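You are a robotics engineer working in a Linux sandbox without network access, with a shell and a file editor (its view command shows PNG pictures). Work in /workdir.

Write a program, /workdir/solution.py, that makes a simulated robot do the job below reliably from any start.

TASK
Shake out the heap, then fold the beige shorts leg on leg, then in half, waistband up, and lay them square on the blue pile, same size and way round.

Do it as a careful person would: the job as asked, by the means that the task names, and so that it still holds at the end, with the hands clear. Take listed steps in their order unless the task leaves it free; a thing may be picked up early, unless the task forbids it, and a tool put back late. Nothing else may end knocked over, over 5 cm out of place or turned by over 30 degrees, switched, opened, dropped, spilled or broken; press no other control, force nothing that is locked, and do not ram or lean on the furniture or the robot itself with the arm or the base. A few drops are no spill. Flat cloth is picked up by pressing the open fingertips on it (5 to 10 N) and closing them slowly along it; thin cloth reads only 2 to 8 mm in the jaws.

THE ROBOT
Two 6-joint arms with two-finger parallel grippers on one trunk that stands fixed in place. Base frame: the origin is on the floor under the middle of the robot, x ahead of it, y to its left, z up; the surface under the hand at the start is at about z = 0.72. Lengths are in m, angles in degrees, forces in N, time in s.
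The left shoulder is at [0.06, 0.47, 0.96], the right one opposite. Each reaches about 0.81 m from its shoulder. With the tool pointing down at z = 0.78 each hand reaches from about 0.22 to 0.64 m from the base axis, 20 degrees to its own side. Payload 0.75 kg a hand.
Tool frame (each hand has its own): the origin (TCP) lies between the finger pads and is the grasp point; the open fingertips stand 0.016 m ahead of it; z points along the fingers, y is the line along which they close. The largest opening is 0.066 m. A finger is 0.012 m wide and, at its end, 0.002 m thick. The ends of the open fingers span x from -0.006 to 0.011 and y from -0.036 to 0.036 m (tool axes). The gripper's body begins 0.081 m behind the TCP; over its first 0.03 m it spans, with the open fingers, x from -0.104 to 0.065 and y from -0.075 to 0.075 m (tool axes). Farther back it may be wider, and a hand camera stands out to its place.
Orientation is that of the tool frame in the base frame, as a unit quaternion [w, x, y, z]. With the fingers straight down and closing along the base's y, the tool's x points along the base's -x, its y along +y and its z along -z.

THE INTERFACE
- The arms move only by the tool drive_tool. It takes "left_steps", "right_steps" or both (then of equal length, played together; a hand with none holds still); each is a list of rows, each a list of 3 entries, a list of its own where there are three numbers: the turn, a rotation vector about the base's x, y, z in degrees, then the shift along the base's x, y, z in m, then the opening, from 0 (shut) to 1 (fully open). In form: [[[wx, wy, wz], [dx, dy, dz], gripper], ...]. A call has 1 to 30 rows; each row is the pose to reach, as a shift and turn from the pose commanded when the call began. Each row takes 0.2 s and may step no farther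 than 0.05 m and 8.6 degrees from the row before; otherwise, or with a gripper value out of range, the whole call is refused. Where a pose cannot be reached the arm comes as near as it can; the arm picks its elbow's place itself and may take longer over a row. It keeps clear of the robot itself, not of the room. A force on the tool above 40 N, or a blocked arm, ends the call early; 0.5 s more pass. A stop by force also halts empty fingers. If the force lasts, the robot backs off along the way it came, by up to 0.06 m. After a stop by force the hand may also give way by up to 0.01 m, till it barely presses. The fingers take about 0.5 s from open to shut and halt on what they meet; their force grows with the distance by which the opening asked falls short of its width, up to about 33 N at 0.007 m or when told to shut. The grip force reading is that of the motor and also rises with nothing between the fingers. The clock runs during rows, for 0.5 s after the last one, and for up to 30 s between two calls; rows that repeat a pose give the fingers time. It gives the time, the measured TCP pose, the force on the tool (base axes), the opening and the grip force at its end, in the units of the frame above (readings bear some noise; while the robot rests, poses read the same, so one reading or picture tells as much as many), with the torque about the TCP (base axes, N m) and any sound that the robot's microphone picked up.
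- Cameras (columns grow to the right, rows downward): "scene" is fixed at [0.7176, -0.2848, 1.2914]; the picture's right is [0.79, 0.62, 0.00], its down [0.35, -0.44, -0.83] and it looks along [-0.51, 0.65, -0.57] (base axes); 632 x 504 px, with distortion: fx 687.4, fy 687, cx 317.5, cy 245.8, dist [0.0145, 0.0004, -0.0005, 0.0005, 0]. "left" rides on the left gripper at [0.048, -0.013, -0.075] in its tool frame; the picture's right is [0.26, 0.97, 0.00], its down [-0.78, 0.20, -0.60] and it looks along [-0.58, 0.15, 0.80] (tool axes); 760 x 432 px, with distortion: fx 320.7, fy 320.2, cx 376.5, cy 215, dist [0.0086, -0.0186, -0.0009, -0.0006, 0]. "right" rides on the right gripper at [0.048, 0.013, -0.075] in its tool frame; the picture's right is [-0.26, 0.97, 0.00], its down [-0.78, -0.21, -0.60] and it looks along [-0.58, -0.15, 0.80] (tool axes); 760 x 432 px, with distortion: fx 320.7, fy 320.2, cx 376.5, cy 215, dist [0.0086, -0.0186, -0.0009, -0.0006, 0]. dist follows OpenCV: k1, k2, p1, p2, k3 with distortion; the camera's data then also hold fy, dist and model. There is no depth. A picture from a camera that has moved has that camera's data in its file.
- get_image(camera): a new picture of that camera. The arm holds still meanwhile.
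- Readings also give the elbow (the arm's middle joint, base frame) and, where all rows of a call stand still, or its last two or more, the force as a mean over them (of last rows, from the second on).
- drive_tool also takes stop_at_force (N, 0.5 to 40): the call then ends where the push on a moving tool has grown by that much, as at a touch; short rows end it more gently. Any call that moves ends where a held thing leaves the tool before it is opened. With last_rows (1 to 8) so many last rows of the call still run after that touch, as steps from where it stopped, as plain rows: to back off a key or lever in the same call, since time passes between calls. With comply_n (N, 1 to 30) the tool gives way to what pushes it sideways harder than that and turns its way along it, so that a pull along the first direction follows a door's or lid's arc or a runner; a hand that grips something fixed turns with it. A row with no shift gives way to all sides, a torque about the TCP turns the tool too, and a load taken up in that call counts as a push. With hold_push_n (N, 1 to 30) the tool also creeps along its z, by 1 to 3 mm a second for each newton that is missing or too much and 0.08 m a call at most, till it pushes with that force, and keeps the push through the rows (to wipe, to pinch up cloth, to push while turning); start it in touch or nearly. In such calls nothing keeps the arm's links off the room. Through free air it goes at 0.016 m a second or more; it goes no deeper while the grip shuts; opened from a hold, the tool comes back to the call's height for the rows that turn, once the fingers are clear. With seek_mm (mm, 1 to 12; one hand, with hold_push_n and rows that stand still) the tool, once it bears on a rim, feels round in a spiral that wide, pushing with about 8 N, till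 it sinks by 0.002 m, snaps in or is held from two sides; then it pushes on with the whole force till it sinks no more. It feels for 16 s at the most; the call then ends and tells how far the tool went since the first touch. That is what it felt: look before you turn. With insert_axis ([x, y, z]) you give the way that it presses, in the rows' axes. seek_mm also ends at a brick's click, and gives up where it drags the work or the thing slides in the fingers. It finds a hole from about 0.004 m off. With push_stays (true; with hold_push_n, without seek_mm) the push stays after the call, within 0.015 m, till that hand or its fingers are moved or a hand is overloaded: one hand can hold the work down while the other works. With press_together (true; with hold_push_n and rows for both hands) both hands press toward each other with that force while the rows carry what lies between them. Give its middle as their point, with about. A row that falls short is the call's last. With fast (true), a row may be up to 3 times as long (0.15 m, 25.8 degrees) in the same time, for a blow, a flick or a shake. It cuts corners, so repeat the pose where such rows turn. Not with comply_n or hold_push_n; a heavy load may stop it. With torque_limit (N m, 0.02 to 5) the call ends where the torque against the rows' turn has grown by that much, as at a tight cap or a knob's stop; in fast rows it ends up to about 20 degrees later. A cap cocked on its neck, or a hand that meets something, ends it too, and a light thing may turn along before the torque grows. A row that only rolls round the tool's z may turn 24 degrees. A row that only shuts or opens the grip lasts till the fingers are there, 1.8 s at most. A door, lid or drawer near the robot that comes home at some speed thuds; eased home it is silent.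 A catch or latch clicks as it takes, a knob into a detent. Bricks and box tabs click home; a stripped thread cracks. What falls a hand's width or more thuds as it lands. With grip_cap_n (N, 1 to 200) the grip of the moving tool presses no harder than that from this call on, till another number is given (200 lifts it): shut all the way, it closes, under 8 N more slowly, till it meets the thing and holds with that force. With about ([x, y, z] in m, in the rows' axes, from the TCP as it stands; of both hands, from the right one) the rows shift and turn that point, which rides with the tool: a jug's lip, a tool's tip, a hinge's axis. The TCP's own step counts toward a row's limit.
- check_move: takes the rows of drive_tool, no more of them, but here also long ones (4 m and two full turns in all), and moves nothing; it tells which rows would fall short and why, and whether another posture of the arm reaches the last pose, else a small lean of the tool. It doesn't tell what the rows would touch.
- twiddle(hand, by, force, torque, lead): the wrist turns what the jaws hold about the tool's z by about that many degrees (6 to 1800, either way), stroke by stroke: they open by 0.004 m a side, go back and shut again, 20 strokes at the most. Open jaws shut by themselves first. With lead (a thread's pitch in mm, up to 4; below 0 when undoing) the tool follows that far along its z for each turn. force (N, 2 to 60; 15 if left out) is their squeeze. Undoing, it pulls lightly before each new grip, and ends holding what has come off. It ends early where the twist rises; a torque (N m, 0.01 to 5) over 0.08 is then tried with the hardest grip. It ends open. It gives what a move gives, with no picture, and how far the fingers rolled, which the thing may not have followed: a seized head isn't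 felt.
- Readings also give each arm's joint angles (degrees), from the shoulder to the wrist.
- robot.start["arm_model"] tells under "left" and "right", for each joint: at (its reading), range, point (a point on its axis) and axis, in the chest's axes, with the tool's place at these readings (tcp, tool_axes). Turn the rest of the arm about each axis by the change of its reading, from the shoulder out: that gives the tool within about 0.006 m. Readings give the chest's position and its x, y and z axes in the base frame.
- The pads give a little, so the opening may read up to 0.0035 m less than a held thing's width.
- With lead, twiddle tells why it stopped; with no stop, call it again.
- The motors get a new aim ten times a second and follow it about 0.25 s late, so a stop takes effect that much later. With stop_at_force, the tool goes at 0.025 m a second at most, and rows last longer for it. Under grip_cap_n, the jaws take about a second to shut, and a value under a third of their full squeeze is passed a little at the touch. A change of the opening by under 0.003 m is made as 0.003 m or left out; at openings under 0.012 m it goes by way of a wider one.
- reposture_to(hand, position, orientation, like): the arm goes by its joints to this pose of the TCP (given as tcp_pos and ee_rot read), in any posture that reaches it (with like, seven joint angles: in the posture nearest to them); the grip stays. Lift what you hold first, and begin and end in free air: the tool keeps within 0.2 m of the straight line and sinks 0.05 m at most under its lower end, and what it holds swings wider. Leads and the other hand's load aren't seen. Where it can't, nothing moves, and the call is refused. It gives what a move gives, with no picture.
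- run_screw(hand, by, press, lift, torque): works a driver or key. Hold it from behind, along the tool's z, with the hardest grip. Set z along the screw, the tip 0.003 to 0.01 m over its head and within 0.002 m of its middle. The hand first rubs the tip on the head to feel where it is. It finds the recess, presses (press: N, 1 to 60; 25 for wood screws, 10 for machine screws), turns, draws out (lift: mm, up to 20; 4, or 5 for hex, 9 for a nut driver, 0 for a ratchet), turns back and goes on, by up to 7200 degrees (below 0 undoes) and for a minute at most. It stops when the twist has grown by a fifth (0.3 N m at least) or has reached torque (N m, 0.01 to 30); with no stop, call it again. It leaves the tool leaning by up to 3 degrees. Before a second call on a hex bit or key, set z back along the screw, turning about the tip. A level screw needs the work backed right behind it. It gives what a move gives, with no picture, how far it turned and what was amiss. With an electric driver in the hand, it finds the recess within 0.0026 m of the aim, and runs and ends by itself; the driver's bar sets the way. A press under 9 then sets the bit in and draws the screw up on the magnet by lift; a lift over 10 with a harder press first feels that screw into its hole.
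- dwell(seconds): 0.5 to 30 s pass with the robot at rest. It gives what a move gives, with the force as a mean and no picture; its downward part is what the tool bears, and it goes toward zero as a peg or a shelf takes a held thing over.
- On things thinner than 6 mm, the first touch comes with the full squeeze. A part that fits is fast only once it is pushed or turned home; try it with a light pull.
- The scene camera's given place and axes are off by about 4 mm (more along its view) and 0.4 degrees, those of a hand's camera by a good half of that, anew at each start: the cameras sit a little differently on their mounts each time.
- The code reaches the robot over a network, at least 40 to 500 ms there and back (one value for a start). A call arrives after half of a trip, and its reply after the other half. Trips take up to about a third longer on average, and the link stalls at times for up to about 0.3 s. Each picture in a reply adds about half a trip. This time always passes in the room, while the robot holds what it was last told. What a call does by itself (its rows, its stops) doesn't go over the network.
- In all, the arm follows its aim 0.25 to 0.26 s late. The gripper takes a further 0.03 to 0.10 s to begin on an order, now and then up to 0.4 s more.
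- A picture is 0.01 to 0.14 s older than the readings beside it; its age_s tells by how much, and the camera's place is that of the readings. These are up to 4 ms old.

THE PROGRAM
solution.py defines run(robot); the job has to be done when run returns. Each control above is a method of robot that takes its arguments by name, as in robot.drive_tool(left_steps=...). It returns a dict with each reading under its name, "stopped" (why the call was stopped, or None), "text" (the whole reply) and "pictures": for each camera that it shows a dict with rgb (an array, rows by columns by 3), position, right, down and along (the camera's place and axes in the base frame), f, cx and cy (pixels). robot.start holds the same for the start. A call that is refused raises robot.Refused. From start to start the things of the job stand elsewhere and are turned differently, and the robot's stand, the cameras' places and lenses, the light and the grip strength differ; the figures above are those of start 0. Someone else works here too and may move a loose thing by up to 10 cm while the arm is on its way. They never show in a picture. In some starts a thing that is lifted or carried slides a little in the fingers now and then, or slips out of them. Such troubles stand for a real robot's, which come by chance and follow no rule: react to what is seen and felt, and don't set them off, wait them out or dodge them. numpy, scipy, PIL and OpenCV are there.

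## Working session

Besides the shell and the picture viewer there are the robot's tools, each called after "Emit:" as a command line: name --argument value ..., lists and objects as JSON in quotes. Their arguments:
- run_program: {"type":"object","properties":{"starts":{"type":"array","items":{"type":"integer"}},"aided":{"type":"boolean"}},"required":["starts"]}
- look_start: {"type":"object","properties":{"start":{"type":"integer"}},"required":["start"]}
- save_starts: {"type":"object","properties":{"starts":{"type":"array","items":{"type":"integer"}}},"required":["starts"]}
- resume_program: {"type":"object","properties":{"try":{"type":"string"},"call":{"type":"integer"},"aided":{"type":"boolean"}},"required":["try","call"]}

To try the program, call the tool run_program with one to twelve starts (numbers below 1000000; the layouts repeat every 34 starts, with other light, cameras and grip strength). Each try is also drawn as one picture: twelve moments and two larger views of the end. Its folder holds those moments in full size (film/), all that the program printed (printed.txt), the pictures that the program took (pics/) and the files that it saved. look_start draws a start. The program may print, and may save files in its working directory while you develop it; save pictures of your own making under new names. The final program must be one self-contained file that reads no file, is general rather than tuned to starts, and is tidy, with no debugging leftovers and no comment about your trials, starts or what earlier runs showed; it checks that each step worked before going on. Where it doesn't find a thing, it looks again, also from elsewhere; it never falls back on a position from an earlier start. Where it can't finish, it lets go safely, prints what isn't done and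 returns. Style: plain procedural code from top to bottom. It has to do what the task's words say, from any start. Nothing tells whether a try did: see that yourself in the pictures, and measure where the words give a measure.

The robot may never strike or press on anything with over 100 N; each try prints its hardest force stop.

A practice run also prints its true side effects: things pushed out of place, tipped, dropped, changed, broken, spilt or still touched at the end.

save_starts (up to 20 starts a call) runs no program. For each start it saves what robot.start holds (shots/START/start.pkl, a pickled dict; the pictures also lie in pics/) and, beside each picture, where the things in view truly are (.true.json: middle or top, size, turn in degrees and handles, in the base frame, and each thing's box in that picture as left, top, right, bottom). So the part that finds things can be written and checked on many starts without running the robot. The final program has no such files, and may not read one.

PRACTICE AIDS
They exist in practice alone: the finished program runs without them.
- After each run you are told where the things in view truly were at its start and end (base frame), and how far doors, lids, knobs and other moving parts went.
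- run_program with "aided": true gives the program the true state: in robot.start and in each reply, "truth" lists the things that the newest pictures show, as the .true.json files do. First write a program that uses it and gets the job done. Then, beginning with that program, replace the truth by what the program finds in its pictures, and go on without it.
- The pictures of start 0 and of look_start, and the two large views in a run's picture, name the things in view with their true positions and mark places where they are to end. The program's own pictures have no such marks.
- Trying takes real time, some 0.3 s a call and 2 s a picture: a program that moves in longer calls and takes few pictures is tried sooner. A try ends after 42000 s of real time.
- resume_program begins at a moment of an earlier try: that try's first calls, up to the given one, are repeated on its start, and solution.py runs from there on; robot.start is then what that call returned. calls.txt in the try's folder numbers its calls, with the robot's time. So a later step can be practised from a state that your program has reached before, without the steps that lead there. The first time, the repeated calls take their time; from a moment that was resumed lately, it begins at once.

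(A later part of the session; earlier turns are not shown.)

```bash
cd /workdir; cat dev/d_job.py
```

```text
# ---------------------------------------------------------------- looking

def picture(h):
    reply = S['robot'].get_image(camera=h)
    record(h, reply)  # DEV
    view = make_view(h, reply['pictures'][h])
    return settle(view) if 'board' in S['fit'] else view


def rest_way(h):
    p = np.array([0.33, 0.42 * SIDE[h], 1.08])
    return way(p, radial(h, p, 15, 60 * SIDE[h]), 1, 0.12, by_joints=True)


def look_way(h, xy, height, swing=0):
    """Waypoint from which the hand's camera sees xy from above, between its fingers."""
    lean_to = azimuth(h, xy) + swing * SIDE[h]
    for lean in range(47, 100, 4):
        tool = orient(lean_to + 155 * SIDE[h], lean, lean_to)
        ray = tool.apply([-0.78, 0.13 * SIDE[h], 0.62])
        p = at(xy, TABLE) + ray * height / ray[2] - tool.apply([0.048, -0.013 * SIDE[h], -0.075])
        if reachable(h, p, tool, 0.025):
            return way(p, tool, 1, 0.12, by_joints=True)
    return look_way(h, xy, height, swing - 10) if swing > 0 else rest_way(h)


def look(targets, height, swings=(0,), parked=()):
    """Pictures from above of each hand's target."""
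    views = []
    for swing in swings:
        ways = {h: [look_way(h, xy, height, swing)] for h, xy in targets.items()}
        move({**ways, **{h: [rest_way(h)] for h in parked}}, hold=1)
        views += [picture(h) for h in targets]
    return views


def survey():
    """Looks round, calibrates the cameras and finds table, pile, heap and clutter."""
    views = [make_view(h, start) for h, start in S['robot'].start['pictures'].items()]
    for rise in (0.0, 0.1):
        for x, y, z, lean, twist in SURVEY_POSES:
            move({h: [way([x, y * SIDE[h], z + rise], radial(h, [x, y * SIDE[h]], lean, twist * SIDE[h]), 1, 0.1)]
                  for h in HANDS}, hold=1)
            views += [picture(h) for h in HANDS]
        table = guess_table(views)
        if table is None:
            continue
        S['fit']['table'] = table
        calibrate(views, (0.15, 0.08, 0.04))
        pile = find_pile(views)
        if pile is None:
            continue
        S['fit']['board'] = guess_board(views, pile)
        calibrate(views, (0.04, 0.02))
        cloth, S['pile'] = find_cloth(views)[0], find_pile(views)
        if cloth is None or S['pile'] is None:
            continue
        S['middle'], S['clutter'] = cells_of(cloth).mean(0), find_clutter(views, cloth)
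        S['near'] = np.sort(box_corners(S['fit']['table'])[:, 0])[:2].mean()
        S['room'] = [cells_of(S['clutter'])[:, 1].max(initial=-0.35), box_corners(S['fit']['board'])[:, 1].min()]
        note('survey', S['near'], np.array(S['room']), S['pile'], S['fit']['left'][6:].round(1), S['fit']['right'][6:].round(1))  # DEV
        return True
    return False


# ---------------------------------------------------------------- handling cloth

def touch_point(xy, tool, level):
    """Where the TCP is when the fingertips touch the level at xy."""
    axes = tool.as_matrix()
    tip = TIP_DEPTH * axes[:, 2]
    return at(xy - tip[:2], level - tip[2] - min(0.011 * axes[2, 0], -0.006 * axes[2, 0]))


def clear_of_clutter(p, tool):
    body = p + tool.apply([[x, y, -0.07] for x in (-0.11, 0, 0.09) for y in (-0.08, 0, 0.08)])
    return not (sample(S['clutter'], body) & (body[:, 2] < TABLE + CLUTTER_HEIGHT)).any()


def pinch_tool(h, places, yaws, leeway=30, least_lean=0):
    """The most upright tool with level fingertips that reaches the places, its pads about along one of yaws."""
    choices = [(abs(off) * 20 / max(leeway, 1) + lean + 25 * rank, yaw + off, lean) for rank, yaw in enumerate(yaws)
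               for off in range(-leeway, leeway + 1, 10) for lean in range(least_lean, 46, 4)]
    for _, yaw, lean in sorted(choices):
        tool = orient(yaw, lean, yaw if abs(wrap(yaw - azimuth(h, places[0]))) < 90 else yaw + 180)
        touches = [touch_point(xy, tool, TABLE) for xy in places]
        if all(reachable(h, p - 0.01 * UP, tool, 0.012) and clear_of_clutter(p, tool) for p in touches):
            return tool if min(p[0] for p in touches) > NEAREST else None
    return None


def edge_bite(h, point, outward, yaws, depth=None, **limits):
    """A pinch over an edge: one finger pins the cloth, the other sweeps in from beside it."""
    start = point + outward * (HALF_OPENING - (depth or BITE))
    places = [start, start - outward * SWEEP]
    return places + [pinch_tool(h, places, yaws, **limits)]


def holds(hands):
    return all(0.0005 < S['reply'][h + '_width'] < 0.035 for h in hands)


def pinch(bites, cloth, level=TABLE, opening=1.0):
    """Presses the open fingertips down and closes them; a bite is where they land, where they meet, and the tool."""
    if any(tool is None for _, _, tool in bites.values()):
        note('no tool', {h: b[0].round(3) for h, b in bites.items()})  # DEV
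        return False
    touch = {h: touch_point(start, tool, level) for h, (start, _, tool) in bites.items()}
    ways = {}
    for h, (_, _, tool) in bites.items():
        back = -tool.apply(UP) if tool.apply([1, 0, 0])[2] < 0 else UP
        ways[h] = [way(touch[h] + 0.09 * back + 0.08 * UP, tool, 1, 0.11, by_joints=True), way(touch[h] + 0.09 * back)]
    if not move(ways):
        return False
    tag('hover')  # DEV
    for h in bites:
        shift = cloth_shift(picture(h), cloth, bites[h][0], level)
        if shift is None:
            return False
        touch[h][:2] += shift
    move({h: [way(touch[h] + 0.055 * UP, grip=opening), way(touch[h] + 0.025 * UP)] for h in bites})
    report('low', bites)  # DEV
    for h in bites:
        S['sent'][h] = reading(h)
    move({h: [way(touch[h] + 0.002 * UP, rows=2)] for h in bites}, hold=5, hold_push_n=PUSH, insert_axis=[0, 0, -1])
    report('press', bites)  # DEV
    for h in bites:
        S[h][0] = at(S[h][0], measured(h)[0][2] - 0.005)
        S['sent'][h] = with_errors(h, *S[h][:2], -1)
    meet = {h: S[h][0] + at(end - start, 0) for h, (start, end, _) in bites.items()}
    move({h: [way(meet[h], grip=0.15, rows=5), way(meet[h] + 0.006 * UP, grip=0)] for h in bites}, hold=1, grip_cap_n=200)
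    report('shut', bites)  # DEV
    move({h: [way(meet[h] + 0.012 * UP, grip=0), way(rows=2), way(meet[h] + 0.05 * UP, rows=2)] for h in bites},
         grip_cap_n=SQUEEZE)
    report('lift', bites)  # DEV
    if not holds(bites):
        release(bites)
        return False
    return True


def release(hands, away=(0, 0)):
    move({h: [way(S[h][0] + 0.004 * UP, grip=0.6), way(rows=3), way(S[h][0] + at(away, 0.045), rows=2),
              way(S[h][0] + at(away, 0.13), grip=1)] for h in hands}, grip_cap_n=200)


def carry(h, tip, yaw, step=0.048, lean=0):
    return way(*reach_pose(h, tip, yaw, lean), step=step)


def shake(hands, times):
    move({h: [way(S[h][0] - 0.1 * k * UP, step=0.12) for _ in range(times) for k in (1, 0)] for h in hands}, hold=1)
    report('shake', hands)  # DEV
    return holds(hands)


def carry_between(span, stations):
    """Carries an edge between the hands; a station is its middle, its yaw and tilt, the row length and the lean."""
    ways = {h: [] for h in HANDS}
    for middle, yaw, tilt, step, lean in stations:
        half = Rot.from_euler('ZX', [yaw, tilt], degrees=True).apply([0, span / 2, 0])
        for h in HANDS:
            ways[h].append(carry(h, middle + SIDE[h] * half, yaw - 90 * SIDE[h], step, lean))
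    return move(ways) and holds(HANDS)


# ---------------------------------------------------------------- the job

def take_first_corner():
    """The left hand pinches the corner of the heap that looks most like one of the waistband's."""
    for attempt in range(4):
        tag('heap')  # DEV
        cloth, bare = find_cloth(look({'left': S['middle']}, 0.42 + 0.04 * attempt, (0, SWING), ['right']))
        if cloth is None:
            continue
        S['middle'] = cells_of(cloth).mean(0)
        corners = sorted(find_corners(cloth, bare), key=lambda corner: roundness(corner) + 60 * min(
            [np.linalg.norm(corner['point'] - hint) for hint in S['hints']], default=0))
        corners = dev_corner(corners, (3,) if not S['hints'] else (2, 3))  # DEV
        for corner in corners[:2]:
            inward = unit(sum(corner['edges']))
            place = corner['point'] + inward * (0.018 + corner['blunt'])
            tool = pinch_tool('left', [place], [heading(inward)], 50)
            if tool is not None:
                if pinch({'left': [place, place + 0.003 * inward, tool]}, cloth, opening=0.72):
                    return True
                break
    return False


def take_second_corner():
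    """Shakes the shorts from the left hand, lays them out, and pinches the waistband's far corner with the right."""
    x, y = max(0.31, S['near'] + 0.12), np.clip(S['room'][0] + 0.23, 0.03, 0.16)
    for yaw in FAN_YAWS:
        move({'left': [way(S['left'][0] + 0.1 * UP), carry('left', [0.38, y + 0.12, 1.42], yaw, 0.09)],
              'right': [rest_way('right')] * 2})
        if not shake(['left'], 2):
            return False
        snap('scene', 'hang')  # DEV
        end = np.array([x + 0.15, y + 0.23])
        move({'left': [carry('left', [x - 0.02, y + 0.3, 1.39], yaw, 0.07, 45), carry('left', [x, y, 1.07], yaw, 0.06, 45),
                       carry('left', [x + 0.02, y, 1.0], yaw, 0.04, 45), carry('left', [x + 0.1, y + 0.13, 0.93], yaw + 20, 0.05, 30),
                       carry('left', at(end, 0.82), yaw + 40, 0.05, 15)]})
        if not holds(['left']):
            return False
        tag('fan')  # DEV
        held, views = fingertip('left'), []
        S['hints'], S['middle'] = [held[:2]], np.array([x + 0.08, y + 0.08])
        for swing in (0, SWING):
            views += look({'right': [x + 0.09, min(y - 0.09, 0.02)]}, 0.4, [swing])
            cloth, bare = find_cloth(views)
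            if cloth is None:
                continue
            found = []
            for corner in find_corners(cloth, bare):
                span, to_hand = np.linalg.norm(at(corner['point'], TABLE) - held), unit(held[:2] - corner['point'])
                corner['edges'].sort(key=lambda edge: -edge @ to_hand)
                corner['span'] = span  # DEV
                if 0.29 < span < 0.39 and corner['edges'][0] @ to_hand > 0.8 and roundness(corner) < 8:
                    found.append(corner)
            found = dev_corner(sorted(found, key=roundness), (2, 3), find_corners(cloth, bare), held)  # DEV
            if found:
                corner = min(found, key=roundness)
                waist, seam = corner['edges']
                outward = unit(waist * (seam @ waist) - seam)
                if pinch({'right': edge_bite('right', corner['point'] + INSET * waist, outward, [heading(waist)])}, cloth):
                    return holds(HANDS)
                views = []
    return False


def lay_flat():
    """Shakes the shorts by their waistband and lays them out; gives the waistband's ends and how open they lie."""
    x, y = max(0.305, S['near'] + 0.07), np.clip(S['room'][0] + 0.27, 0.04, 0.2)
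    if not (carry_between(WAIST_SPAN - 0.03, [([0.38, y, 1.0], 0, 0, 0.06, 21)])
            and carry_between(WAIST_SPAN, [([0.36, y, 1.29], 0, 0, 0.08, 42)]) and shake(HANDS, 3)):
        return None
    snap('scene', 'spread')  # DEV
    laid = carry_between(WAIST_SPAN, [([0.66, y, 1.2], 0, 0, 0.1, 66), ([0.68, y, 1.1], 0, 0, 0.1, 60),
                                      ([0.6, y, 0.97], 0, 0, 0.05, 48), ([0.43, y, 0.83], 0, 0, 0.048, 21),
                                      ([x + 0.03, y, 0.77], 0, 0, 0.04, 0), ([x, y, TABLE + 0.012], 0, 0, 0.03, 0)])
    if not laid:
        return None
    S['hints'], S['middle'] = [fingertip(h)[:2] + [-0.02, 0.018 * SIDE[h]] for h in HANDS], np.array([x + 0.1, y])
    release(HANDS)
    tag('flat')  # DEV
    cloth, bare = find_cloth(look({'left': [x + 0.12, y + 0.16], 'right': [x + 0.12, y - 0.16]}, 0.52))
    if cloth is None:
        return None
    left, right = S['hints'] = waist_ends(cloth, *S['hints'])
    across, down = unit(left - right), towards(heading(left - right) - 90)
    shape = [(0.0, 0.18), (0.2, 0.24), (0.4, 0.24), (0.4, -0.24), (0.2, -0.24), (0.0, -0.18)]
    covered = 1 - bare[polygon_mask([(left + right) / 2 + a * down + b * across for a, b in shape])].mean()
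    note('flat', left, right, float(covered)); truth('flat')  # DEV
    return cloth, left, right, covered


def waist_bites(left, right, insets, **limits):
    across = unit(left - right)
    outward = towards(heading(across) + 90)
    return {h: edge_bite(h, end - SIDE[h] * across * insets[h], outward, [heading(-SIDE[h] * across)], **limits)
            for h, end in zip(HANDS, (left, right)) if h in insets}


def shake_out():
    """From the heap to shorts that lie open with their waistband towards the robot."""
    if not (take_first_corner() and take_second_corner()):
        return None
    for attempt in range(3):
        flat = lay_flat()
        if flat is None:
            return None
        cloth, left, right, covered = flat
        if covered > OPEN_ENOUGH - 0.04 * attempt and np.linalg.norm(left - right) > WAIST_SPAN:
            return cloth, left, right
        if attempt == 2 or not pinch(waist_bites(left, right, {h: INSET for h in HANDS}), cloth):
            return None


def fold_legs(cloth, left, right):
    """Lays the waistband's left end on its right one and lifts it doubled, so that leg falls on leg."""
    across, down = unit(left - right), towards(heading(left - right) - 90)
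    if not pinch({'left': edge_bite('left', left - INSET * across, -down, [heading(across)])}, cloth):
        return None
    middle, radius = (left + right) / 2 + 0.022 * down, np.linalg.norm(left - right) / 2 - INSET
    arc = [(middle + across * radius * towards(a)[0] + down * 0.03 * towards(a)[1], 0.85 * radius * towards(a)[1], a)
           for a in range(30, 181, 30)]
    if not move({'left': [carry('left', at(xy, TABLE + 0.016 + rise), heading(across) - a, 0.045) for xy, rise, a in arc]}):
        return None
    S['hints'] = [right]
    release(['left'])
    centre = (left + right) / 2
    for attempt in range(3):
        tag('leg')  # DEV
        cloth, _ = find_cloth(look({'left': (centre + right) / 2 + 0.04 * down}, 0.36, parked=['right']))
        truth('leg'); dev_variant(attempt)  # DEV
        if cloth is None:
            continue
        centre, corner = waist_ends(cloth, centre, right)
        insets = {'left': INSET, 'right': STACK_INSET + np.clip((right - corner) @ across, 0, 0.015)}
        note('leg', centre, corner, insets)  # DEV
        if pinch(waist_bites(centre, corner, insets, depth=STACK_BITE, leeway=0, least_lean=28), cloth):
            span = np.linalg.norm(fingertip('left') - fingertip('right'))
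            if not dev_stack(): continue  # DEV
            return span
    return None


def fold_half(span):
    """Lets the doubled legs down on the table and lays the waistband over them."""
    x = max(0.22, S['near'] + 0.04)
    y = min(np.clip(S['room'][0] + 0.17, -0.03, 0.07), S['room'][1] - 0.2) + span / 2
    if not (carry_between(span, [([0.36, y, 0.95], 0, 0, 0.06, 33), ([0.4, y, 1.31], 0, TILT, 0.08, 51)]) and shake(HANDS, 3)):
        return False
    snap('scene', 'half')  # DEV
    if not carry_between(span, [([x + 0.24, y - SPLAY, 1.2], 0, TILT, 0.04, 45), ([x + 0.15, y - 0.9 * SPLAY, 1.14], 0, TILT, 0.03, 42),
                                ([x + 0.01, y - 0.5 * SPLAY, 1.0], 0, TILT / 2, 0.035, 36)]):
        return False
    snap('scene', 'z')  # DEV
    if not carry_between(span, [([x + 0.1, y - 0.3 * SPLAY, 0.92], 0, TILT / 4, 0.035, 33), ([x + 0.21, y, 0.82], 0, 0, 0.035, 33),
                                ([x + 0.255, y, TABLE + 0.025], 0, 0, 0.03, 33)]):
        return False
    report('folded')  # DEV
    S['hints'], S['middle'] = [fingertip('right')[:2] + [0.02, -0.02]], np.array([x + 0.13, y - 0.04])
    release(HANDS)
    return True


def see_folded():
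    tag('folded')  # DEV
    cloth, _ = find_cloth(look({'left': S['middle']}, 0.52, (0, SWING), ['right']))
    note('folded', fit_box(cloth)); truth('folded')  # DEV
    return cloth


def see_pile():
    tag('pile')  # DEV
    views = look({'left': S['pile'][:2]}, 0.56, (SWING, 0), ['right'])
    pile = find_pile(views)
    note('pile', pile, TR.get('folded blue shorts'))  # DEV
    return pile


def draw_onto_pile(cloth, pile):
    """Draws the folded shorts up onto the pile by their straight side."""
    box = fit_box(cloth)
    ahead, last = towards(box[4] + 90), towards(pile[4] + 90)
    along = (cells_of(cloth).mean(0) - box[:2]) @ towards(box[4]) + LANE
    edge = edge_point(cloth, box[:2] + along * towards(box[4]) + ahead * box[3] / 2, ahead)
    if not pinch({'left': edge_bite('left', edge, ahead, [box[4]], SIDE_BITE)}, cloth):
        return False
    start = fingertip('left')[:2]
    end = pile[:2] + along * towards(pile[4]) + last * ((edge - box[:2]) @ ahead - 0.025)
    tails = [start - TRAIL * ahead, end - TRAIL * last]
    length = np.linalg.norm(tails[1] - tails[0])
    track = CubicHermiteSpline([0, length], tails, [ahead, last])
    ways = []
    for s in np.linspace(0, length, int(length / 0.03))[1:]:
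        z = TABLE + min(0.05 + 1.2 * s, LIFT, PILE_HEIGHT + 0.02 + 0.9 * (length - s))
        ways.append(carry('left', at(track(s) + TRAIL * unit(track(s, 1)), z), heading(track(s, 1))))
    dev_watch(ways)  # DEV
    if not move({'left': ways}):
        return False
    report('placed', ['left'])  # DEV
    release(['left'], 0.015 * last)
    return True


def run(robot):
    S.update(robot=robot, reply=robot.start, hints=[], fit={'scene': np.zeros(6), 'left': np.zeros(12), 'right': np.zeros(12)})
    S['sent'] = {h: reading(h) for h in HANDS}
    for h in HANDS:
        S[h] = measured(h) + [1.0]
    dev_start()  # DEV
    if not survey():
        print('Not done: the table, the pile or the heap was not found.')
        return
    flat = shake_out()
    span = flat and fold_legs(*flat)
    if span and fold_half(span):
        pile = see_pile()
        draw_onto_pile(see_folded(), pile)
        tag('end')  # DEV
        look({'left': pile[:2]}, 0.56, (SWING, 0), ['right'])
        truth('end')  # DEV
```

```bash
cd /workdir; cat dev/b_see.py; cat dev/c_find.py
```

```text
# ---------------------------------------------------------------- cameras

def finger_mask(h, shape):
    """Pixels of a hand's picture that its own open fingers hide."""
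    mask = np.zeros(shape, np.uint8)
    if h in HANDS:
        cv2.fillPoly(mask, [np.array([(0, 135), (280, 113), (280, 150), (135, 432), (0, 432)]),
                            np.array([(473, 195), (488, 167), (700, 275), (760, 290), (760, 432), (524, 432)])], 1)
        mask = cv2.dilate(mask, disc(16))
    return (mask[:, ::-1] if h == 'right' else mask) > 0


def disc(radius):
    return cv2.getStructuringElement(cv2.MORPH_ELLIPSE, (2 * int(radius) + 1,) * 2)


def colour_kinds(rgb):
    """The colour class of each pixel, with red and blue balanced on the table's green."""
    r, g, b = cv2.split(cv2.GaussianBlur(rgb, (0, 0), 1.0) + 3)
    burnt = (r > 250) & (g > 245)
    green = (r < 0.95 * g) & (b < g) & (r + b < 1.82 * g) & (g > 60)
    if green.sum() > 2000:
        gain = np.clip(np.sqrt(1.08 / np.median(b[green] / r[green])), 0.92, 1.05)
        r, b = r / gain, b * gain
    kind = np.zeros(r.shape, np.uint8)
    kind[(b > 1.06 * r) & (b > 1.02 * g) & (b > 35)] = GREY_BLUE
    kind[(b > 1.3 * r) & (b > 1.2 * g) & (b > 35)] = BLUE
    kind[(r < 0.95 * g) & (b < 0.99 * g) & (r + b < 1.86 * g) & (g > 28)] = GREEN
    kind[(r > 0.96 * g) & (b < 0.93 * r) & (r > 45) | burnt] = TAN
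    return kind


def make_view(h, picture):
    """A picture with its colour classes and the joint readings that go with it."""
    view = dict(picture, hand=h, place=np.array(picture['position'], float),
                axes=np.array([picture['right'], picture['down'], picture['along']], float),
                lens=np.array([[picture['f'], 0, picture['cx']], [0, picture['fy'], picture['cy']], [0, 0, 1]]),
                dist=np.array(picture['dist'], float))
    view['given'] = view['place'], view['axes']
    if h in HANDS:
        sign = -SIDE[h]
        view['joints'] = np.array(S['reply'][h + '_joint angles'])[[0, 1, 3, 4, 5, 6]] * [sign, 1, 1, sign, 1, sign]
    view['kind'] = colour_kinds(np.asarray(picture['rgb'], np.float32))
    view['kind'][finger_mask(h, view['kind'].shape)] = HIDDEN
    view['rim'] = green_rim(view)
    return view


def camera_rays(view, pixels):
    flat = cv2.undistortPoints(np.array(pixels, float).reshape(-1, 1, 2), view['lens'], view['dist']).reshape(-1, 2)
    return unit(np.c_[flat, np.ones(len(flat))])


def project(view, points):
    local = (np.asarray(points) - view['place']) @ view['axes'].T
    depth = np.maximum(local[..., 2], 1e-4)
    x, y = np.clip(local[..., 0] / depth, -9, 9), np.clip(local[..., 1] / depth, -9, 9)
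    k1, k2, p1, p2, k3 = view['dist']
    r = np.minimum(x * x + y * y, 2.5)
    gain = 1 + k1 * r + k2 * r ** 2 + k3 * r ** 3
    return np.stack([view['cx'] + view['f'] * (x * gain + 2 * p1 * x * y + p2 * (r + 2 * x * x)),
                     view['cy'] + view['fy'] * (y * gain + p1 * (r + 2 * y * y) + 2 * p2 * x * y)], -1)


def green_rim(view):
    """Rays to the borders of the table's green, and the normal of the plane each border runs in."""
    green = cv2.morphologyEx(np.uint8(view['kind'] == GREEN), cv2.MORPH_OPEN, disc(1))
    clear = cv2.erode(np.uint8(~np.isin(view['kind'], (HIDDEN, BLUE))), disc(5), borderValue=0)
    here, ahead = [np.zeros((1, 2))], [np.ones((1, 2))]
    for line in cv2.findContours(green, cv2.RETR_LIST, cv2.CHAIN_APPROX_NONE)[0]:
        line = line[:, 0]
        if len(line) > 100:
            after, before = np.roll(line, -8, 0), np.roll(line, 8, 0)
            straight = np.linalg.norm((after + before) / 2 - line, axis=1) < 1.3
            keep = straight & (clear[line[:, 1], line[:, 0]] > 0) & (np.arange(len(line)) % 5 == 0)
            along = unit(after - before)
            border = line + 0.5 * along[:, ::-1] * [-1, 1]
            here.append(border[keep])
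            ahead.append((border + along)[keep])
    rays = camera_rays(view, np.vstack(here))
    return rays, unit(np.cross(rays, camera_rays(view, np.vstack(ahead))))


def box_corners(box):
    """Corners of (x, y, length, width, yaw), anticlockwise."""
    half = np.array([[1, 1], [-1, 1], [-1, -1], [1, -1]]) * box[2:4] / 2
    return box[:2] + half[:, :1] * towards(box[4]) + half[:, 1:] * towards(box[4] + 90)


def landmarks(place, table, board):
    """The edges of table and board that border on green as seen from place: their two ends."""
    edges = []
    for box, top in ((table, TABLE), (board, TABLE + BOARD_THICKNESS)):
        if box is not None:
            corners = box_corners(box)
            for a, b in zip(corners, np.roll(corners, -1, 0)):
                z = TABLE if (place[:2] - a) @ towards(heading(b - a) - 90) > 0 else top
                edges.append([at(a, z), at(b, z)][::1 if box is table else -1])
    return np.array(edges)


def match_edges(view, place, axes, edges, tolerance):
    """For each border ray, the edge it lies on, or -1."""
    rays, normals = view['rim'][0] @ axes, view['rim'][1] @ axes
    a, b = edges[:, 0] - place, edges[:, 1] - place
    planes = unit(np.cross(a, b))
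    miss = np.abs(rays @ planes.T)
    miss[(rays @ np.cross(planes, a).T < 0) | (rays @ np.cross(b, planes).T < 0) | (normals @ planes.T < 0.975)] = 9
    return np.where(miss.min(1) < tolerance, miss.argmin(1), -1)


def edge_misses(view, place, axes, edges, match):
    planes = unit(np.cross(edges[:, 0] - place, edges[:, 1] - place))
    return (view['rim'][0][match >= 0] @ axes * planes[match[match >= 0]]).sum(1)


def true_camera(view, errors):
    """Place and axes of a camera, and how far its tool is off, given joint and mount errors."""
    place, axes = view['given']
    shift, turn = np.zeros(3), np.eye(3)
    if 'joints' in view:
        read, true = forward(view['hand'], view['joints']), forward(view['hand'], view['joints'] + errors[6:])
        shift, turn = true[0] - read[0], true[1] @ read[1].T
        place = true[0] + turn @ (place - read[0])
    axes = cv2.Rodrigues(np.radians(errors[3:6]))[0] @ axes @ turn.T
    return place + errors[:3] @ axes, axes, shift


def calibrate(views, tolerances):
    """Fits the table, the board and each camera's errors so that all views agree on their edges."""
    mount = [0.0025] * 3 + [0.25] * 3
    spread = {'table': [0.05, 0.2, 0.05, 0.2, 1], 'board': [0.02] * 4 + [5], 'scene': [0.004] * 3 + [0.4] * 3,
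              'left': mount + [1, 1, 1, 3, 3, 3], 'right': mount + [1, 1, 1, 3, 3, 3]}
    fit = S['fit']
    names = list(fit)
    cuts = np.cumsum([len(fit[name]) for name in names])[:-1]
    scale = np.concatenate([spread[name] for name in names])
    prior = np.concatenate([fit[name] * (name in ('table', 'board')) for name in names])

    def sights(x):
        guess = dict(zip(names, np.split(x, cuts)))
        for view in views:
            place, axes, shift = true_camera(view, guess[view['hand']])
            yield (view, place, axes, landmarks(place, guess['table'], guess.get('board'))), shift

    def misfit(x, matches, weights, tolerance):
        parts = [(x - prior) / scale]
        for (sight, shift), match, weight in zip(sights(x), matches, weights):
            parts += [weight * np.arcsinh(edge_misses(*sight, match) * 8 / tolerance), shift / 0.012]
        return np.concatenate(parts)

    x = np.concatenate([fit[name] for name in names])
    for tolerance in tolerances:
        matches = [match_edges(*sight, tolerance) for sight, _ in sights(x)]
        weights = [np.sqrt(4 / (12 + np.bincount(m + 1)))[m[m >= 0] + 1] for m in matches]
        x = least_squares(misfit, x, x_scale=scale, max_nfev=4, args=(matches, weights, tolerance)).x
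    fit.update(zip(names, np.split(x, cuts)))
    for view in views:
        view['place'], view['axes'], _ = true_camera(view, fit[view['hand']])


def settle(view):
    """Applies the calibration to a new view and trims its turn to the edges that it shows."""
    place, axes, _ = true_camera(view, S['fit'][view['hand']])
    edges = landmarks(place, S['fit']['table'], None)
    match = match_edges(view, place, axes, edges, 0.015)
    weight = np.sqrt(4 / (30 + np.bincount(match + 1)))[match[match >= 0] + 1]

    def misfit(turn):
        misses = edge_misses(view, place, cv2.Rodrigues(turn)[0] @ axes, edges, match)
        return np.r_[weight * np.arcsinh(misses / 0.003), turn / 0.003]

    view['place'], view['axes'] = place, cv2.Rodrigues(least_squares(misfit, np.zeros(3), x_scale=0.003).x)[0] @ axes
    return view


# ---------------------------------------------------------------- maps of the table top

def to_cell(xy):
    return (np.asarray(xy)[..., :2] - MAP_ORIGIN) / CELL


def to_table(cell):
    return np.asarray(cell) * CELL + MAP_ORIGIN


def cells_of(mask):
    return to_table(np.argwhere(mask)[:, ::-1])


def polygon_mask(corners):
    return cv2.fillPoly(np.zeros(MAP_SHAPE, np.uint8), [np.int32(np.round(to_cell(corners)))], 1) > 0


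def box_mask(box, margin=0.0):
    return polygon_mask(box_corners(box + np.array([0, 0, 2, 2, 0]) * margin))


def morph(mask, operation, radius):
    return cv2.morphologyEx(np.uint8(mask), operation, disc(round(radius / CELL))) > 0


def sample(mask, points):
    cell = np.clip(np.round(to_cell(points)).astype(int), 0, np.array(MAP_SHAPE[::-1]) - 1)
    return mask[cell[..., 1], cell[..., 0]]


def top_view(view, z, layer='kind'):
    """The picture as it falls on the level z, cell by cell."""
    rows, columns = np.mgrid[1.5:MAP_SHAPE[0]:4, 1.5:MAP_SHAPE[1]:4]
    pixels = project(view, np.dstack([to_table(np.dstack([columns, rows])), np.full(rows.shape, z)]))
    pixels = cv2.resize(np.float32(pixels), MAP_SHAPE[::-1])
    return cv2.remap(view[layer], pixels, None, cv2.INTER_NEAREST, borderValue=HIDDEN)


def blobs(mask):
    """The filled connected parts of a mask, largest first."""
    lines = cv2.findContours(np.uint8(mask), cv2.RETR_EXTERNAL, cv2.CHAIN_APPROX_NONE)[0]
    lines = sorted((line for line in lines if cv2.contourArea(line) * CELL ** 2 > 0.004), key=cv2.contourArea)
    return [cv2.drawContours(np.zeros(MAP_SHAPE, np.uint8), [line], 0, 1, -1) > 0 for line in lines[::-1]]


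def outline(mask):
    lines = cv2.findContours(np.uint8(mask), cv2.RETR_EXTERNAL, cv2.CHAIN_APPROX_NONE)[0]
    return to_table(max(lines, key=len)[::-1, 0])


def fit_box(mask):
    """The smallest box around a mask, its length running away from the robot."""
    centre, size, yaw = cv2.minAreaRect(np.float32(outline(mask)))
    quarters = round(yaw / 90)
    return np.array([*centre, *np.roll(size, quarters) + CELL, yaw - 90 * quarters])


def guess_table(views):
    """A first box around the green that the views show."""
    kinds = np.array([top_view(view, TABLE) for view in views])
    found = blobs((kinds == GREEN).sum(0) > 0.4 * (kinds != HIDDEN).sum(0))
    if not found:
        return None
    green = cells_of(found[0])
    near, far = np.percentile(green[:, 0], [10, 90]) @ np.array([[9, -1], [-1, 9]]) / 8
    rays = [(view['place'], view['rim'][0] @ view['axes']) for view in views]
    ys = np.concatenate([place[1] + (TABLE - place[2]) * (ray[:, 1] / ray[:, 2])[ray[:, 2] < -0.4] for place, ray in rays])
    right, left = np.percentile(ys, [2.5, 99])
    return np.array([(near + far) / 2, (left + right) / 2, far - near, left - right, 0])


def find_pile(views):
    """The box around the top of the blue pile, or None."""
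    kinds = np.array([top_view(view, TABLE + PILE_HEIGHT - 0.005) for view in views])
    blue = np.isin(kinds, (BLUE, GREY_BLUE)).sum(0) > 2 * np.isin(kinds, (GREEN, TAN)).sum(0)
    deep = (kinds == BLUE).sum(0) / np.maximum((kinds != HIDDEN).sum(0), 1)
    found = [blob for blob in blobs(morph(blue & box_mask(S['fit']['table']), cv2.MORPH_OPEN, 0.008))
             if deep[blob].sum() * CELL ** 2 > 0.015]
    return fit_box(max(found, key=lambda blob: deep[blob].mean())) if found else None


def guess_board(views, pile):
    """A first box around the board under the pile."""
    kinds = np.array([top_view(view, TABLE + BOARD_THICKNESS) for view in views])
    wood = (kinds == TAN).sum(0) > np.maximum(2 * (kinds == GREEN).sum(0), 0.2 * (kinds != HIDDEN).sum(0))
    board = morph(wood & box_mask(pile, 0.035) | box_mask(pile, 0.004), cv2.MORPH_CLOSE, 0.01)
    return fit_box(morph(board, cv2.MORPH_OPEN, 0.06))

def find_cloth(views):
    """Where the beige cloth covers the table, and where bare table was seen."""
    kinds = np.array([top_view(view, TABLE + 0.006) for view in views])
    bare = morph((kinds == GREEN).any(0), cv2.MORPH_OPEN, 0.004)
    tan = (kinds == TAN).any(0) & ~bare & box_mask(S['fit']['table'], -0.006) & ~box_mask(S['fit']['board'], 0.008)
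    found = blobs(morph(morph(tan, cv2.MORPH_CLOSE, 0.002), cv2.MORPH_OPEN, 0.002))
    warmth = np.zeros(MAP_SHAPE)
    for view, kind in zip(views, kinds):
        rgb = top_view(view, TABLE + 0.006, 'rgb') + 3.0
        warmth += (kind == TAN) * (1 - rgb[..., 2] / rgb[..., 0])
    warmth /= np.maximum((kinds == TAN).sum(0), 1)
    found = [blob for blob in found if cells_of(blob)[:, 1].min() < S['fit']['board'][1]]
    return max(found, key=lambda blob: (warmth[blob] ** 2).sum()) if found else None, bare


def find_corners(cloth, bare):
    """The corners of the cloth's outline that stand against bare table."""
    line = outline(cloth)
    length = np.r_[0, np.cumsum(np.linalg.norm(np.diff(line[::2], axis=0), axis=1))]
    line = np.stack([np.interp(np.arange(0, length[-1], CELL), length, axis) for axis in line[::2].T], 1)
    back, ahead = unit(np.roll(line, 7, 0) - line), unit(np.roll(line, -7, 0) - line)
    opening = (heading(back.T) - heading(ahead.T)) % 360
    near_bare = morph(bare, cv2.MORPH_DILATE, 0.008)
    corners = []
    for i in np.flatnonzero(opening < 140):
        if np.roll(opening, 8 - i)[:17].argmin() != 8:
            continue
        arms = [line[(i + way_round * np.arange(3, 17)) % len(line)] for way_round in (1, -1)]
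        edges = [unit(arm[7:].mean(0) - arm[:7].mean(0)) for arm in arms]
        angle = (heading(edges[1]) - heading(edges[0])) % 360
        if not 40 < angle < 135 or sample(near_bare, np.vstack(arms)).mean() < 0.8:
            continue
        reach = np.linalg.solve(np.array([edges[0], -edges[1]]).T, arms[1].mean(0) - arms[0].mean(0))
        point = arms[0].mean(0) + reach[0] * edges[0]
        runs = []
        for way_round, edge in zip((1, -1), edges):
            rest = line[(i + way_round * np.arange(4, 120)) % len(line)] - point
            astray = np.abs(rest @ towards(heading(edge) + 90)) > 0.002 + 0.1 * np.abs(rest @ edge)
            runs.append(CELL * (4 + np.r_[astray, True].argmax()))
        ring = point + 0.045 * towards(np.arange(0, 360, 5)).T
        corners.append({'point': point, 'edges': edges, 'angle': angle, 'runs': runs,
                        'blunt': np.linalg.norm(line - point, axis=1).min(), 'crowd': sample(cloth, ring).mean()})
    return corners



def find_clutter(views, cloth):
    """What stands on the table to the right of the cloth, within reach."""
    kinds = np.array([top_view(view, TABLE + CLUTTER_HEIGHT) for view in views])
    other = np.isin(kinds, (0, BLUE, GREY_BLUE)).sum(0) > 3 * np.isin(kinds, (GREEN, TAN)).sum(0) + 1
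    clutter = np.zeros(MAP_SHAPE, bool)
    for blob in blobs(morph(other & box_mask(S['fit']['table'], -0.06), cv2.MORPH_OPEN, 0.02)):
        if cells_of(blob)[:, 1].max() < cells_of(cloth)[:, 1].mean() and cells_of(blob)[:, 0].min() < 0.7:
            clutter |= blob
    return clutter


def roundness(corner):
    """Small for the sharp square corner of a waistband, large for a fold."""
    return corner['blunt'] / 0.002 + abs(corner['angle'] - 90) / 12 + abs(corner['crowd'] - 0.26) / 0.04


def edge_point(cloth, point, outward, lane=0.012):
    """Where the cloth ends on the way outward through point."""
    along, across = np.meshgrid(np.arange(-0.07, 0.07, CELL), np.linspace(-lane, lane, 7))
    inside = sample(cloth, point + along[..., None] * outward + across[..., None] * towards(heading(outward) + 90))
    return point + outward * (along[inside].max() if inside.any() else 0.0)


def waist_ends(cloth, left, right):
    """The two ends of the waistband's edge, which lies towards the robot from about left to about right."""
    outward = towards(heading(left - right) + 90)
    edge = np.array([edge_point(cloth, left + (right - left) * s, outward, CELL) for s in np.linspace(0.08, 0.92, 20)])
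    fit = cv2.fitLine(np.float32(edge), cv2.DIST_L1, 0, 1e-4, 1e-4).ravel()
    along, middle = fit[:2] * np.sign(fit[:2] @ (left - right)), fit[2:]
    outward = towards(heading(along) + 90)
    ends = []
    for guess, sideways in ((left, along), (right, -along)):
        end = middle + along * ((guess - middle) @ along)
        end = edge_point(cloth, end - 0.024 * outward, sideways, 0.006) + 0.024 * outward
        ends.append(edge_point(cloth, end - 0.022 * sideways, outward) + 0.022 * sideways)
    return ends


def cloth_shift(view, cloth, point, level):
    """How far the cloth's outline near point lies from its place in the map; None if it is gone."""
    kind, centre, span = top_view(view, level + 0.008), tuple(np.round(to_cell(point))), 12
    seen = cv2.getRectSubPix(np.float32(kind == TAN) - np.isin(kind, (GREEN, BLUE, GREY_BLUE)), (49, 49), centre)
    if np.abs(seen).sum() < 200:
        return np.zeros(2)
    known = cv2.getRectSubPix(np.float32(cloth) * 2 - 1, (49 + 2 * span,) * 2, centre)
    agreement = cv2.matchTemplate(known, seen, cv2.TM_CCORR).ravel() / np.abs(seen).sum()
    shifts = (span - np.mgrid[:2 * span + 1, :2 * span + 1][::-1].reshape(2, -1).T) * CELL
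    best = np.argmax(agreement - 2.5 * np.linalg.norm(shifts, axis=1))
    note('track', np.round(shifts[best] * 1000), float(agreement[best]))  # DEV
    return shifts[best] if agreement[best] > 0.55 else None
```

```bash
cd /workdir; cat dev/devlib.py dev/e8.py dev/ids.py dev/build.sh dev/t_base.py dev/show.py dev/lg.sh dev/mock.py
```

```text
import time,pickle,warnings
warnings.filterwarnings('ignore')
T0=time.time(); TR={}; LOG=[]; D={'tag':'survey'}
def note(*a):
    with open('log.txt','a') as f: print('[%d|%.1f]'%(time.time()-T0,S['reply']['time_s']),*[np.round(x,3).tolist() if isinstance(x,(np.ndarray,float)) else x for x in a],file=f)
def report(tag,hands=HANDS):
    r=S['reply']
    for h in hands:
        m=measured(h); note(tag,h,m[0],'err',np.round((m[0]-S[h][0])*1000).astype(int),'r',np.round(np.degrees((S[h][1].inv()*m[1]).as_rotvec()),1),'Fz',r[h+'_force'][2],'w',r[h+'_width']*1000,'g',r[h+'_grasp_force'])
def absorb(r):
    for t in r.get('truth',[]) or []:
        if t['name'].startswith('folded') and t['centre'][2]<0.745: continue
        TR[t['name']]=t
def truth(tag=''):
    t=TR.get('beige shorts')
    if t: note('  TRUTH',tag,t['own_corners'],'neck',t['neck'],'top',t['top_z'],'open',t['lies_open'],{k:v for k,v in t.items() if k not in('name','box','own_corners','neck','centre','top_z','lies_open','corners')} or '',t['corners'] if tag in('folded','end') else '')
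    return t
def tag(t): D['tag']=t
def record(h,r,tag=None):
    absorb(r)
    LOG.append(dict(h=h,tag=tag or D['tag'],truth=dict(TR),t=S['reply']['time_s'],reply={k:v for k,v in S['reply'].items() if k not in('pictures','text','truth')}))
    pickle.dump(LOG,open('log.pkl','wb'))
    pickle.dump({k:v for k,v in S.items() if k in('fit','near','room','pile','middle','hints')},open('state.pkl','wb'))
def snap(h,tag):
    r=S['robot'].get_image(camera=h); record(h,r,tag); return truth(tag) if any(t['name']=='beige shorts' for t in r.get('truth') or []) else None
def dev_start():
    robot=S['robot']
    for h in HANDS+('scene',): record(h,robot.start,'start')
    n=which(robot); D['v']=v=STARTS.index(n) if n in STARTS else 0; D['n']=n; globals().update(variant(v)); note('start',n,variant(v))
def dev_corner(corners,idx,every=None,held=None):
    t=TR.get('beige shorts')
    def miss(c): return min(np.linalg.norm(c['point']-t['own_corners'][i][:2]) for i in idx) if t else 0
    truth(D['tag'])
    for c in (corners if every is None else every)[:6]: note('   corner','*' if miss(c)<.033 else ' ',c['point'],round(c['angle']),'round',round(roundness(c),1),'runs',np.array(c['runs']),'span',0. if held is None else float(np.linalg.norm(at(c['point'],TABLE)-held)))
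    if corners and miss(corners[0])>0.033: note('VISION WRONG',corners[0]['point'])
    return [c for c in corners if miss(c)<=0.033]
STARTS=[0,1,6,8,12,14,10,21,3,5,17,27]
PINCHES=[dict(STACK_BITE=0.042,SWEEP=0.03,PUSH=9),dict(STACK_BITE=0.052,SWEEP=0.012,PUSH=9),dict(STACK_BITE=0.046,SWEEP=0.025,PUSH=14)]
def variant(v): return dict(TILT=(0,12)[v%2],SPLAY=(0.05,0.08)[v//2%2],LIFT=(0.11,0.15)[v//4%2])
def dev_variant(k):
    globals().update(PINCHES[(D['v']+k)%3]); note('pinch',PINCHES[(D['v']+k)%3])
def dev_stack():
    move({h:[way(S[h][0]+0.04*UP,rows=2)] for h in HANDS}); t=snap('right','stack'); snap('left','stack')
    globals().update(SWEEP=0.025,PUSH=9)
    if not t or min(t['own_corners'][2][2],t['own_corners'][3][2])>0.76: return True
    note('STACK FAILED'); move({h:[way(S[h][0]-[0.02,0,0.07],rows=3)] for h in HANDS}); release(HANDS); return False
def dev_watch(ways):
    n=len(ways)//2
    move({'left':ways[:n],'right':[way([0.5,-0.15,1.0],orient(80,25,60),1,0.1)]*n} if 0 else {'left':ways[:n]}); del ways[:n]; snap('scene','carry'); snap('left','carry')
IDS={0: [0.489, 0.3494, 0.9781, 0.3521, -0.0114, 0.9536], 1: [0.4051, 0.2709, 1.0404, 0.3494, -0.0486, 1.0137], 2: [0.2767, 0.0831, 1.0737, 0.3754, -0.1812, 1.0002], 3: [0.3349, 0.11, 1.0106, 0.3862, -0.1552, 0.9796], 4: [0.3287, 0.1291, 1.0426, 0.2659, -0.1121, 1.0723], 5: [0.3354, 0.1096, 1.025, 0.3162, -0.1575, 1.0653], 6: [0.3431, 0.3385, 0.9776, 0.3514, -0.0222, 0.9541], 7: [0.3524, 0.332, 1.0518, 0.352, 0.0093, 0.9532], 8: [0.4301, 0.3111, 1.0073, 0.3462, -0.0654, 0.9804], 9: [0.3356, 0.1094, 1.029, 0.2708, -0.0997, 1.078], 10: [0.2999, 0.1866, 1.0782, 0.3395, -0.0942, 0.995], 11: [0.3483, 0.2308, 1.0723, 0.3447, -0.0724, 1.001], 12: [0.3173, 0.155, 1.0701, 0.3316, -0.1195, 0.9821], 13: [0.3494, 0.2291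, 1.0686, 0.2796, -0.0667, 1.0596], 14: [0.348, 0.2827, 1.0681, 0.2803, -0.0688, 1.066], 15: [0.3518, 0.2253, 1.0623, 0.3503, -0.0433, 1.0315], 16: [0.413, 0.2502, 1.0327, 0.2791, -0.0724, 1.0651], 17: [0.3324, 0.1188, 1.0457, 0.3588, -0.2135, 1.0588], 18: [0.3478, 0.2313, 1.0529, 0.2646, -0.1148, 1.0738], 19: [0.4447, 0.3342, 0.9982, 0.3524, -0.0112, 0.9538], 20: [0.3296, 0.3447, 0.9929, 0.3502, -0.0415, 0.9883], 21: [0.4169, 0.4206, 1.0436, 0.3521, -0.0021, 0.9537], 22: [0.2837, 0.0514, 1.0561, 0.3179, -0.1529, 1.0361], 23: [0.4282, 0.3405, 1.0323, 0.3471, -0.0585, 0.9774], 24: [0.313, 0.1637, 1.0525, 0.3389, -0.0968, 0.9918], 25: [0.3543, 0.2207, 1.0366, 0.3412, -0.0848, 0.9963], 26: [0.2629, 0.1191, 1.0752, 0.2672, -0.1087, 1.0694], 27: [0.3114, 0.1667, 1.0792, 0.338, -0.0998, 1.0085], 28: [0.3349, 0.2504, 1.0848, 0.3435, -0.0774, 0.9939], 29: [0.3427, 0.3739, 1.0349, 0.288, 0.0026, 1.0398], 30: [0.3779, 0.2608, 0.9905, 0.2796, -0.0659, 1.0401], 31: [0.3921, 0.2199, 1.0233, 0.3309, -0.122, 1.0029], 32: [0.3256, 0.1358, 1.053, 0.3426, -0.0842, 1.0147], 33: [0.4325, 0.3926, 1.0748, 0.3507, -0.0303, 0.9539], 34: [0.3984, 0.3074, 1.0297, 0.2833, -0.0554, 1.0685], 35: [0.349, 0.2295, 1.0608, 0.2829, -0.0559, 1.0655]}
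def which(robot):
    v=np.array(robot.start['left_tcp_pos']+robot.start['right_tcp_pos'])
    return min(IDS,key=lambda i:np.linalg.norm(v-IDS[i]))
#!/bin/bash
cd /workdir; cat dev/a_arm.py dev/b_see.py dev/c_find.py dev/d_job.py dev/devlib.py dev/ids.py dev/$1.py > solution.py; python3 -m py_compile solution.py
import sys,time;sys.path.insert(0,'/workdir/dev')
from u import *
import os
for f in ('a_arm','b_see','c_find'):
    if os.path.exists(f'/workdir/dev/{f}.py'): exec(compile(open(f'/workdir/dev/{f}.py').read(),f'/workdir/dev/{f}.py','exec'))
def note(*a): pass
np.set_printoptions(precision=2,suppress=True,linewidth=220,legacy='1.25')
def V(e):
    S['reply']=e['reply']; v=make_view(e['h'],load(e['file'])); v['tag']=e['tag']; v['truth']=e['truth']; return v
def setup(run,s,fresh=False):
    L=runlog(run,s); f=f'/workdir/tmp/fit_{run}_{s}.pkl'
    if os.path.exists(f) and not fresh: S['fit']=pickle.load(open(f,'rb')); return L
    W=[V(e) for e in L if e['tag'] in('start','survey')]; t=time.time()
    S['fit']={'table':guess_table(W),'scene':np.zeros(6),'left':np.zeros(12),'right':np.zeros(12)}; t0=S['fit']['table'].copy()
    calibrate(W,(0.15,0.08,0.04)); S['fit']['board']=b0=guess_board(W,find_pile(W)); calibrate(W,(0.04,0.02))
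    b=[e for e in L if e['tag']=='survey'][-1]['truth'].get('pile board'); B=S['fit']['board']
    if b: print(s,'%.1fs'%(time.time()-t),'table',S['fit']['table'].round(3),'init',((t0-S['fit']['table'])[:4]*1000).round(),'board0',((b0[:2]-b['centre'][:2])*1000).round(),'err',((B[:2]-b['centre'][:2])*1000).round(),(B[2:4]*1000).round(),round((B[4]-b['yaw']+45)%90-45,1))
    pickle.dump(S['fit'],open(f,'wb')); return L
def pic(im,x0,x1,y0,y1,k=2):
    a,b=np.round(to_cell([[x0,y0],[x1,y1]])).astype(int); a=np.maximum(a,0)
    return np.ascontiguousarray(im[a[1]*k:b[1]*k,a[0]*k:b[0]*k].transpose(1,0,2)[::-1,::-1,::-1])
def rgbmap(W,z,k=2):
    rows,cols=np.mgrid[0:MAP_SHAPE[0]*k,0:MAP_SHAPE[1]*k]/k; P=np.dstack([to_table(np.dstack([cols,rows])),np.full(rows.shape,z)]).astype(np.float32); out=np.zeros(P.shape,np.uint8)
    for v in W[::-1]:
        uv=project(v,P).astype(np.float32); m=cv2.remap(v['kind'],uv,None,0,borderValue=HIDDEN); m=(m!=HIDDEN)&((m!=0)|(out.sum(2)==0)); out[m]=cv2.remap(v['rgb'],uv,None,1)[m]
    return out
def cp(p,k=2): return tuple(np.round(to_cell(p)*k).astype(int).tolist())
def poly(im,P,col,k=2,closed=True): cv2.polylines(im,[np.int32(np.round(to_cell(P)*k))],closed,col,1)
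import sys;sys.path.insert(0,'/workdir/dev')
from u import *
run=int(sys.argv[1]); starts=map(int,sys.argv[2].split(',')); want=sys.argv[3].split(','); ims=[]
for s in starts:
    for e in runlog(run,s):
        if e['tag'] in want or e['tag']+':'+e['h'][0] in want:
            im=cv2.imread(e['file'])
            if e['h']=='scene': im=np.pad(cv2.resize(im,(542,432)),((0,0),(0,218),(0,0)))
            else: im=im[::-1,::-1]
            ims.append(lab(im,'%d %s %s %.0f'%(s,e['tag'],e['h'][0],e['t'])))
mont(ims,'/workdir/tmp/a.png',int(sys.argv[4]),int(sys.argv[5]))
#!/bin/bash
# usage: lg.sh run start [grep]
grep -E "${3:-.}" runs/$1_start$2/log.txt | sed -E 's/, /,/g; s/\[[0-9]+\|/[/; s/\b0\././g; s/ \(the readings.*//; s/the commanded pose is now.*//; s/ err \[[^]]*\]//; s/ Fz [-.0-9]*//' | cut -c1-${4:-170}
import sys,pickle,json,numpy as np,os,time
from scipy.spatial.transform import Rotation as Rot
sys.path.insert(0,'/workdir/dev')
import lib0
from u import runlog,load
class R:
    class Refused(Exception): pass
    def __init__(s,n):
        s.start=pickle.load(open(f'/workdir/shots/{n}/start.pkl','rb')); s.r=dict(s.start); s.n=n; s.L=[e for e in runlog(9,n) if e['tag']=='survey']
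        s.c={h:(np.array(s.r[h+'_tcp_pos']),Rot.from_quat(np.roll(s.r[h+'_ee_rot'],-1))) for h in('left','right')}; s.t=time.time()
    def drive_tool(s,fast=False,**k):
        r=dict(s.r); n=0
        if time.time()-s.t>1.2: print('   compute',round(time.time()-s.t,1),g['D']['tag'])
        assert not (fast and 'hold_push_n' in k)
        for h in('left','right'):
            rows=k.get(h+'_steps')
            if rows is None: continue
            assert 1<=len(rows)<=30 and n in(0,len(rows)); n=len(rows)
            p0,R0=s.c[h];pp,RR=p0,R0;bad=0
            for w,d,gr in rows:
                p=p0+d;Q=Rot.from_rotvec(np.radians(w))*R0
                assert np.linalg.norm(p-pp)<=(0.15 if fast else 0.05) and np.degrees((Q*RR.inv()).magnitude())<=(25.8 if fast else 8.6)
                if not lib0.ok(h,p,Q) and not bad: print(s.n,'t',round(r['time_s'],1),g['D']['tag'],'unreach',h,p.round(3),lib0.ik(h,p,Q));bad=1
                pp,RR=p,Q
            if 'hold_push_n' in k: p=p-[0,0,0.003]
            s.c[h]=(p-[0,0,0.005*('hold_push_n' in k)],Q)
            r[h+'_tcp_pos']=p.tolist();r[h+'_ee_rot']=lib0.r2q(Q);r[h+'_width']=max(gr*0.066,0.004)
        if s.L: r.update({k:v for k,v in s.L[0]['reply'].items() if 'joint' in k})
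        r['time_s']+=0.2*n+0.7;s.r=r;s.t=time.time();return dict(r)
    def get_image(s,camera):
        if s.L: s.last=s.L.pop(0)
        s.r['time_s']+=0.3
        return {'pictures':{camera:load(s.last['file'])},'truth':[]}
def fake(g):
    real=g['find_cloth']; rp=g['find_pile']; S=g['S']; A=np.array
    def find_cloth(views):
        t=g['D']['tag']
        if t=='survey': g['KEEP']=real(views[-2:]); return real(views)
        if t=='heap':
            w=A(r.last['truth']['beige shorts']['own_corners'][3][:2]); sg=1 if w[0]>S['middle'][0] else -1; w=w+sg*0.016*g['towards'](18)
            P=[w,w+sg*.15*g['towards'](153),w+sg*.21*g['towards'](198),w+sg*.15*g['towards'](243)]; S['hints']=[w]
        if t=='fan': h=S['hints'][0]; P=[h,h+[-.07,-.32],h+[-.2,-.29],h+[-.1,0]]
        if t=='flat': a,b=S['hints']; P=[a,b,b+[.04,0],b+[.25,-.07],b+[.44,-.07],a+[.44,.07],a+[.25,.07],a+[.04,0]]; g['AB']=a,b
        if t=='leg': a,b=g['AB']; a=(a+b)/2; P=[a,b,b+[.04,0],b+[.25,-.07],b+[.44,-.07],a+[.44,.2],a+[.1,0]]
        if t=='folded': b=S['hints'][0]; P=[b,b+[0,.19],b+[-.27,.19],b+[-.27,-.1],b+[-.1,-.1]]
        m=g['polygon_mask'](A(P)); return m,~m
    g['find_cloth']=find_cloth; g['cloth_shift']=lambda *a:np.zeros(2); g['find_pile']=lambda v:rp(v) if g['D']['tag']=='survey' else S['pile']
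    g['settle']=lambda v:v
os.chdir('/workdir/tmp')
for n in map(int,sys.argv[1:]):
    if os.path.exists('log.txt'): os.remove('log.txt')
    g={};exec(compile(open('/workdir/solution.py').read(),'/workdir/solution.py','exec'),g); r=R(n); fake(g); g['run'](r); print(n,'time',round(r.r['time_s']),g['D']['tag']); os.system('grep -E "no tool" log.txt')
```

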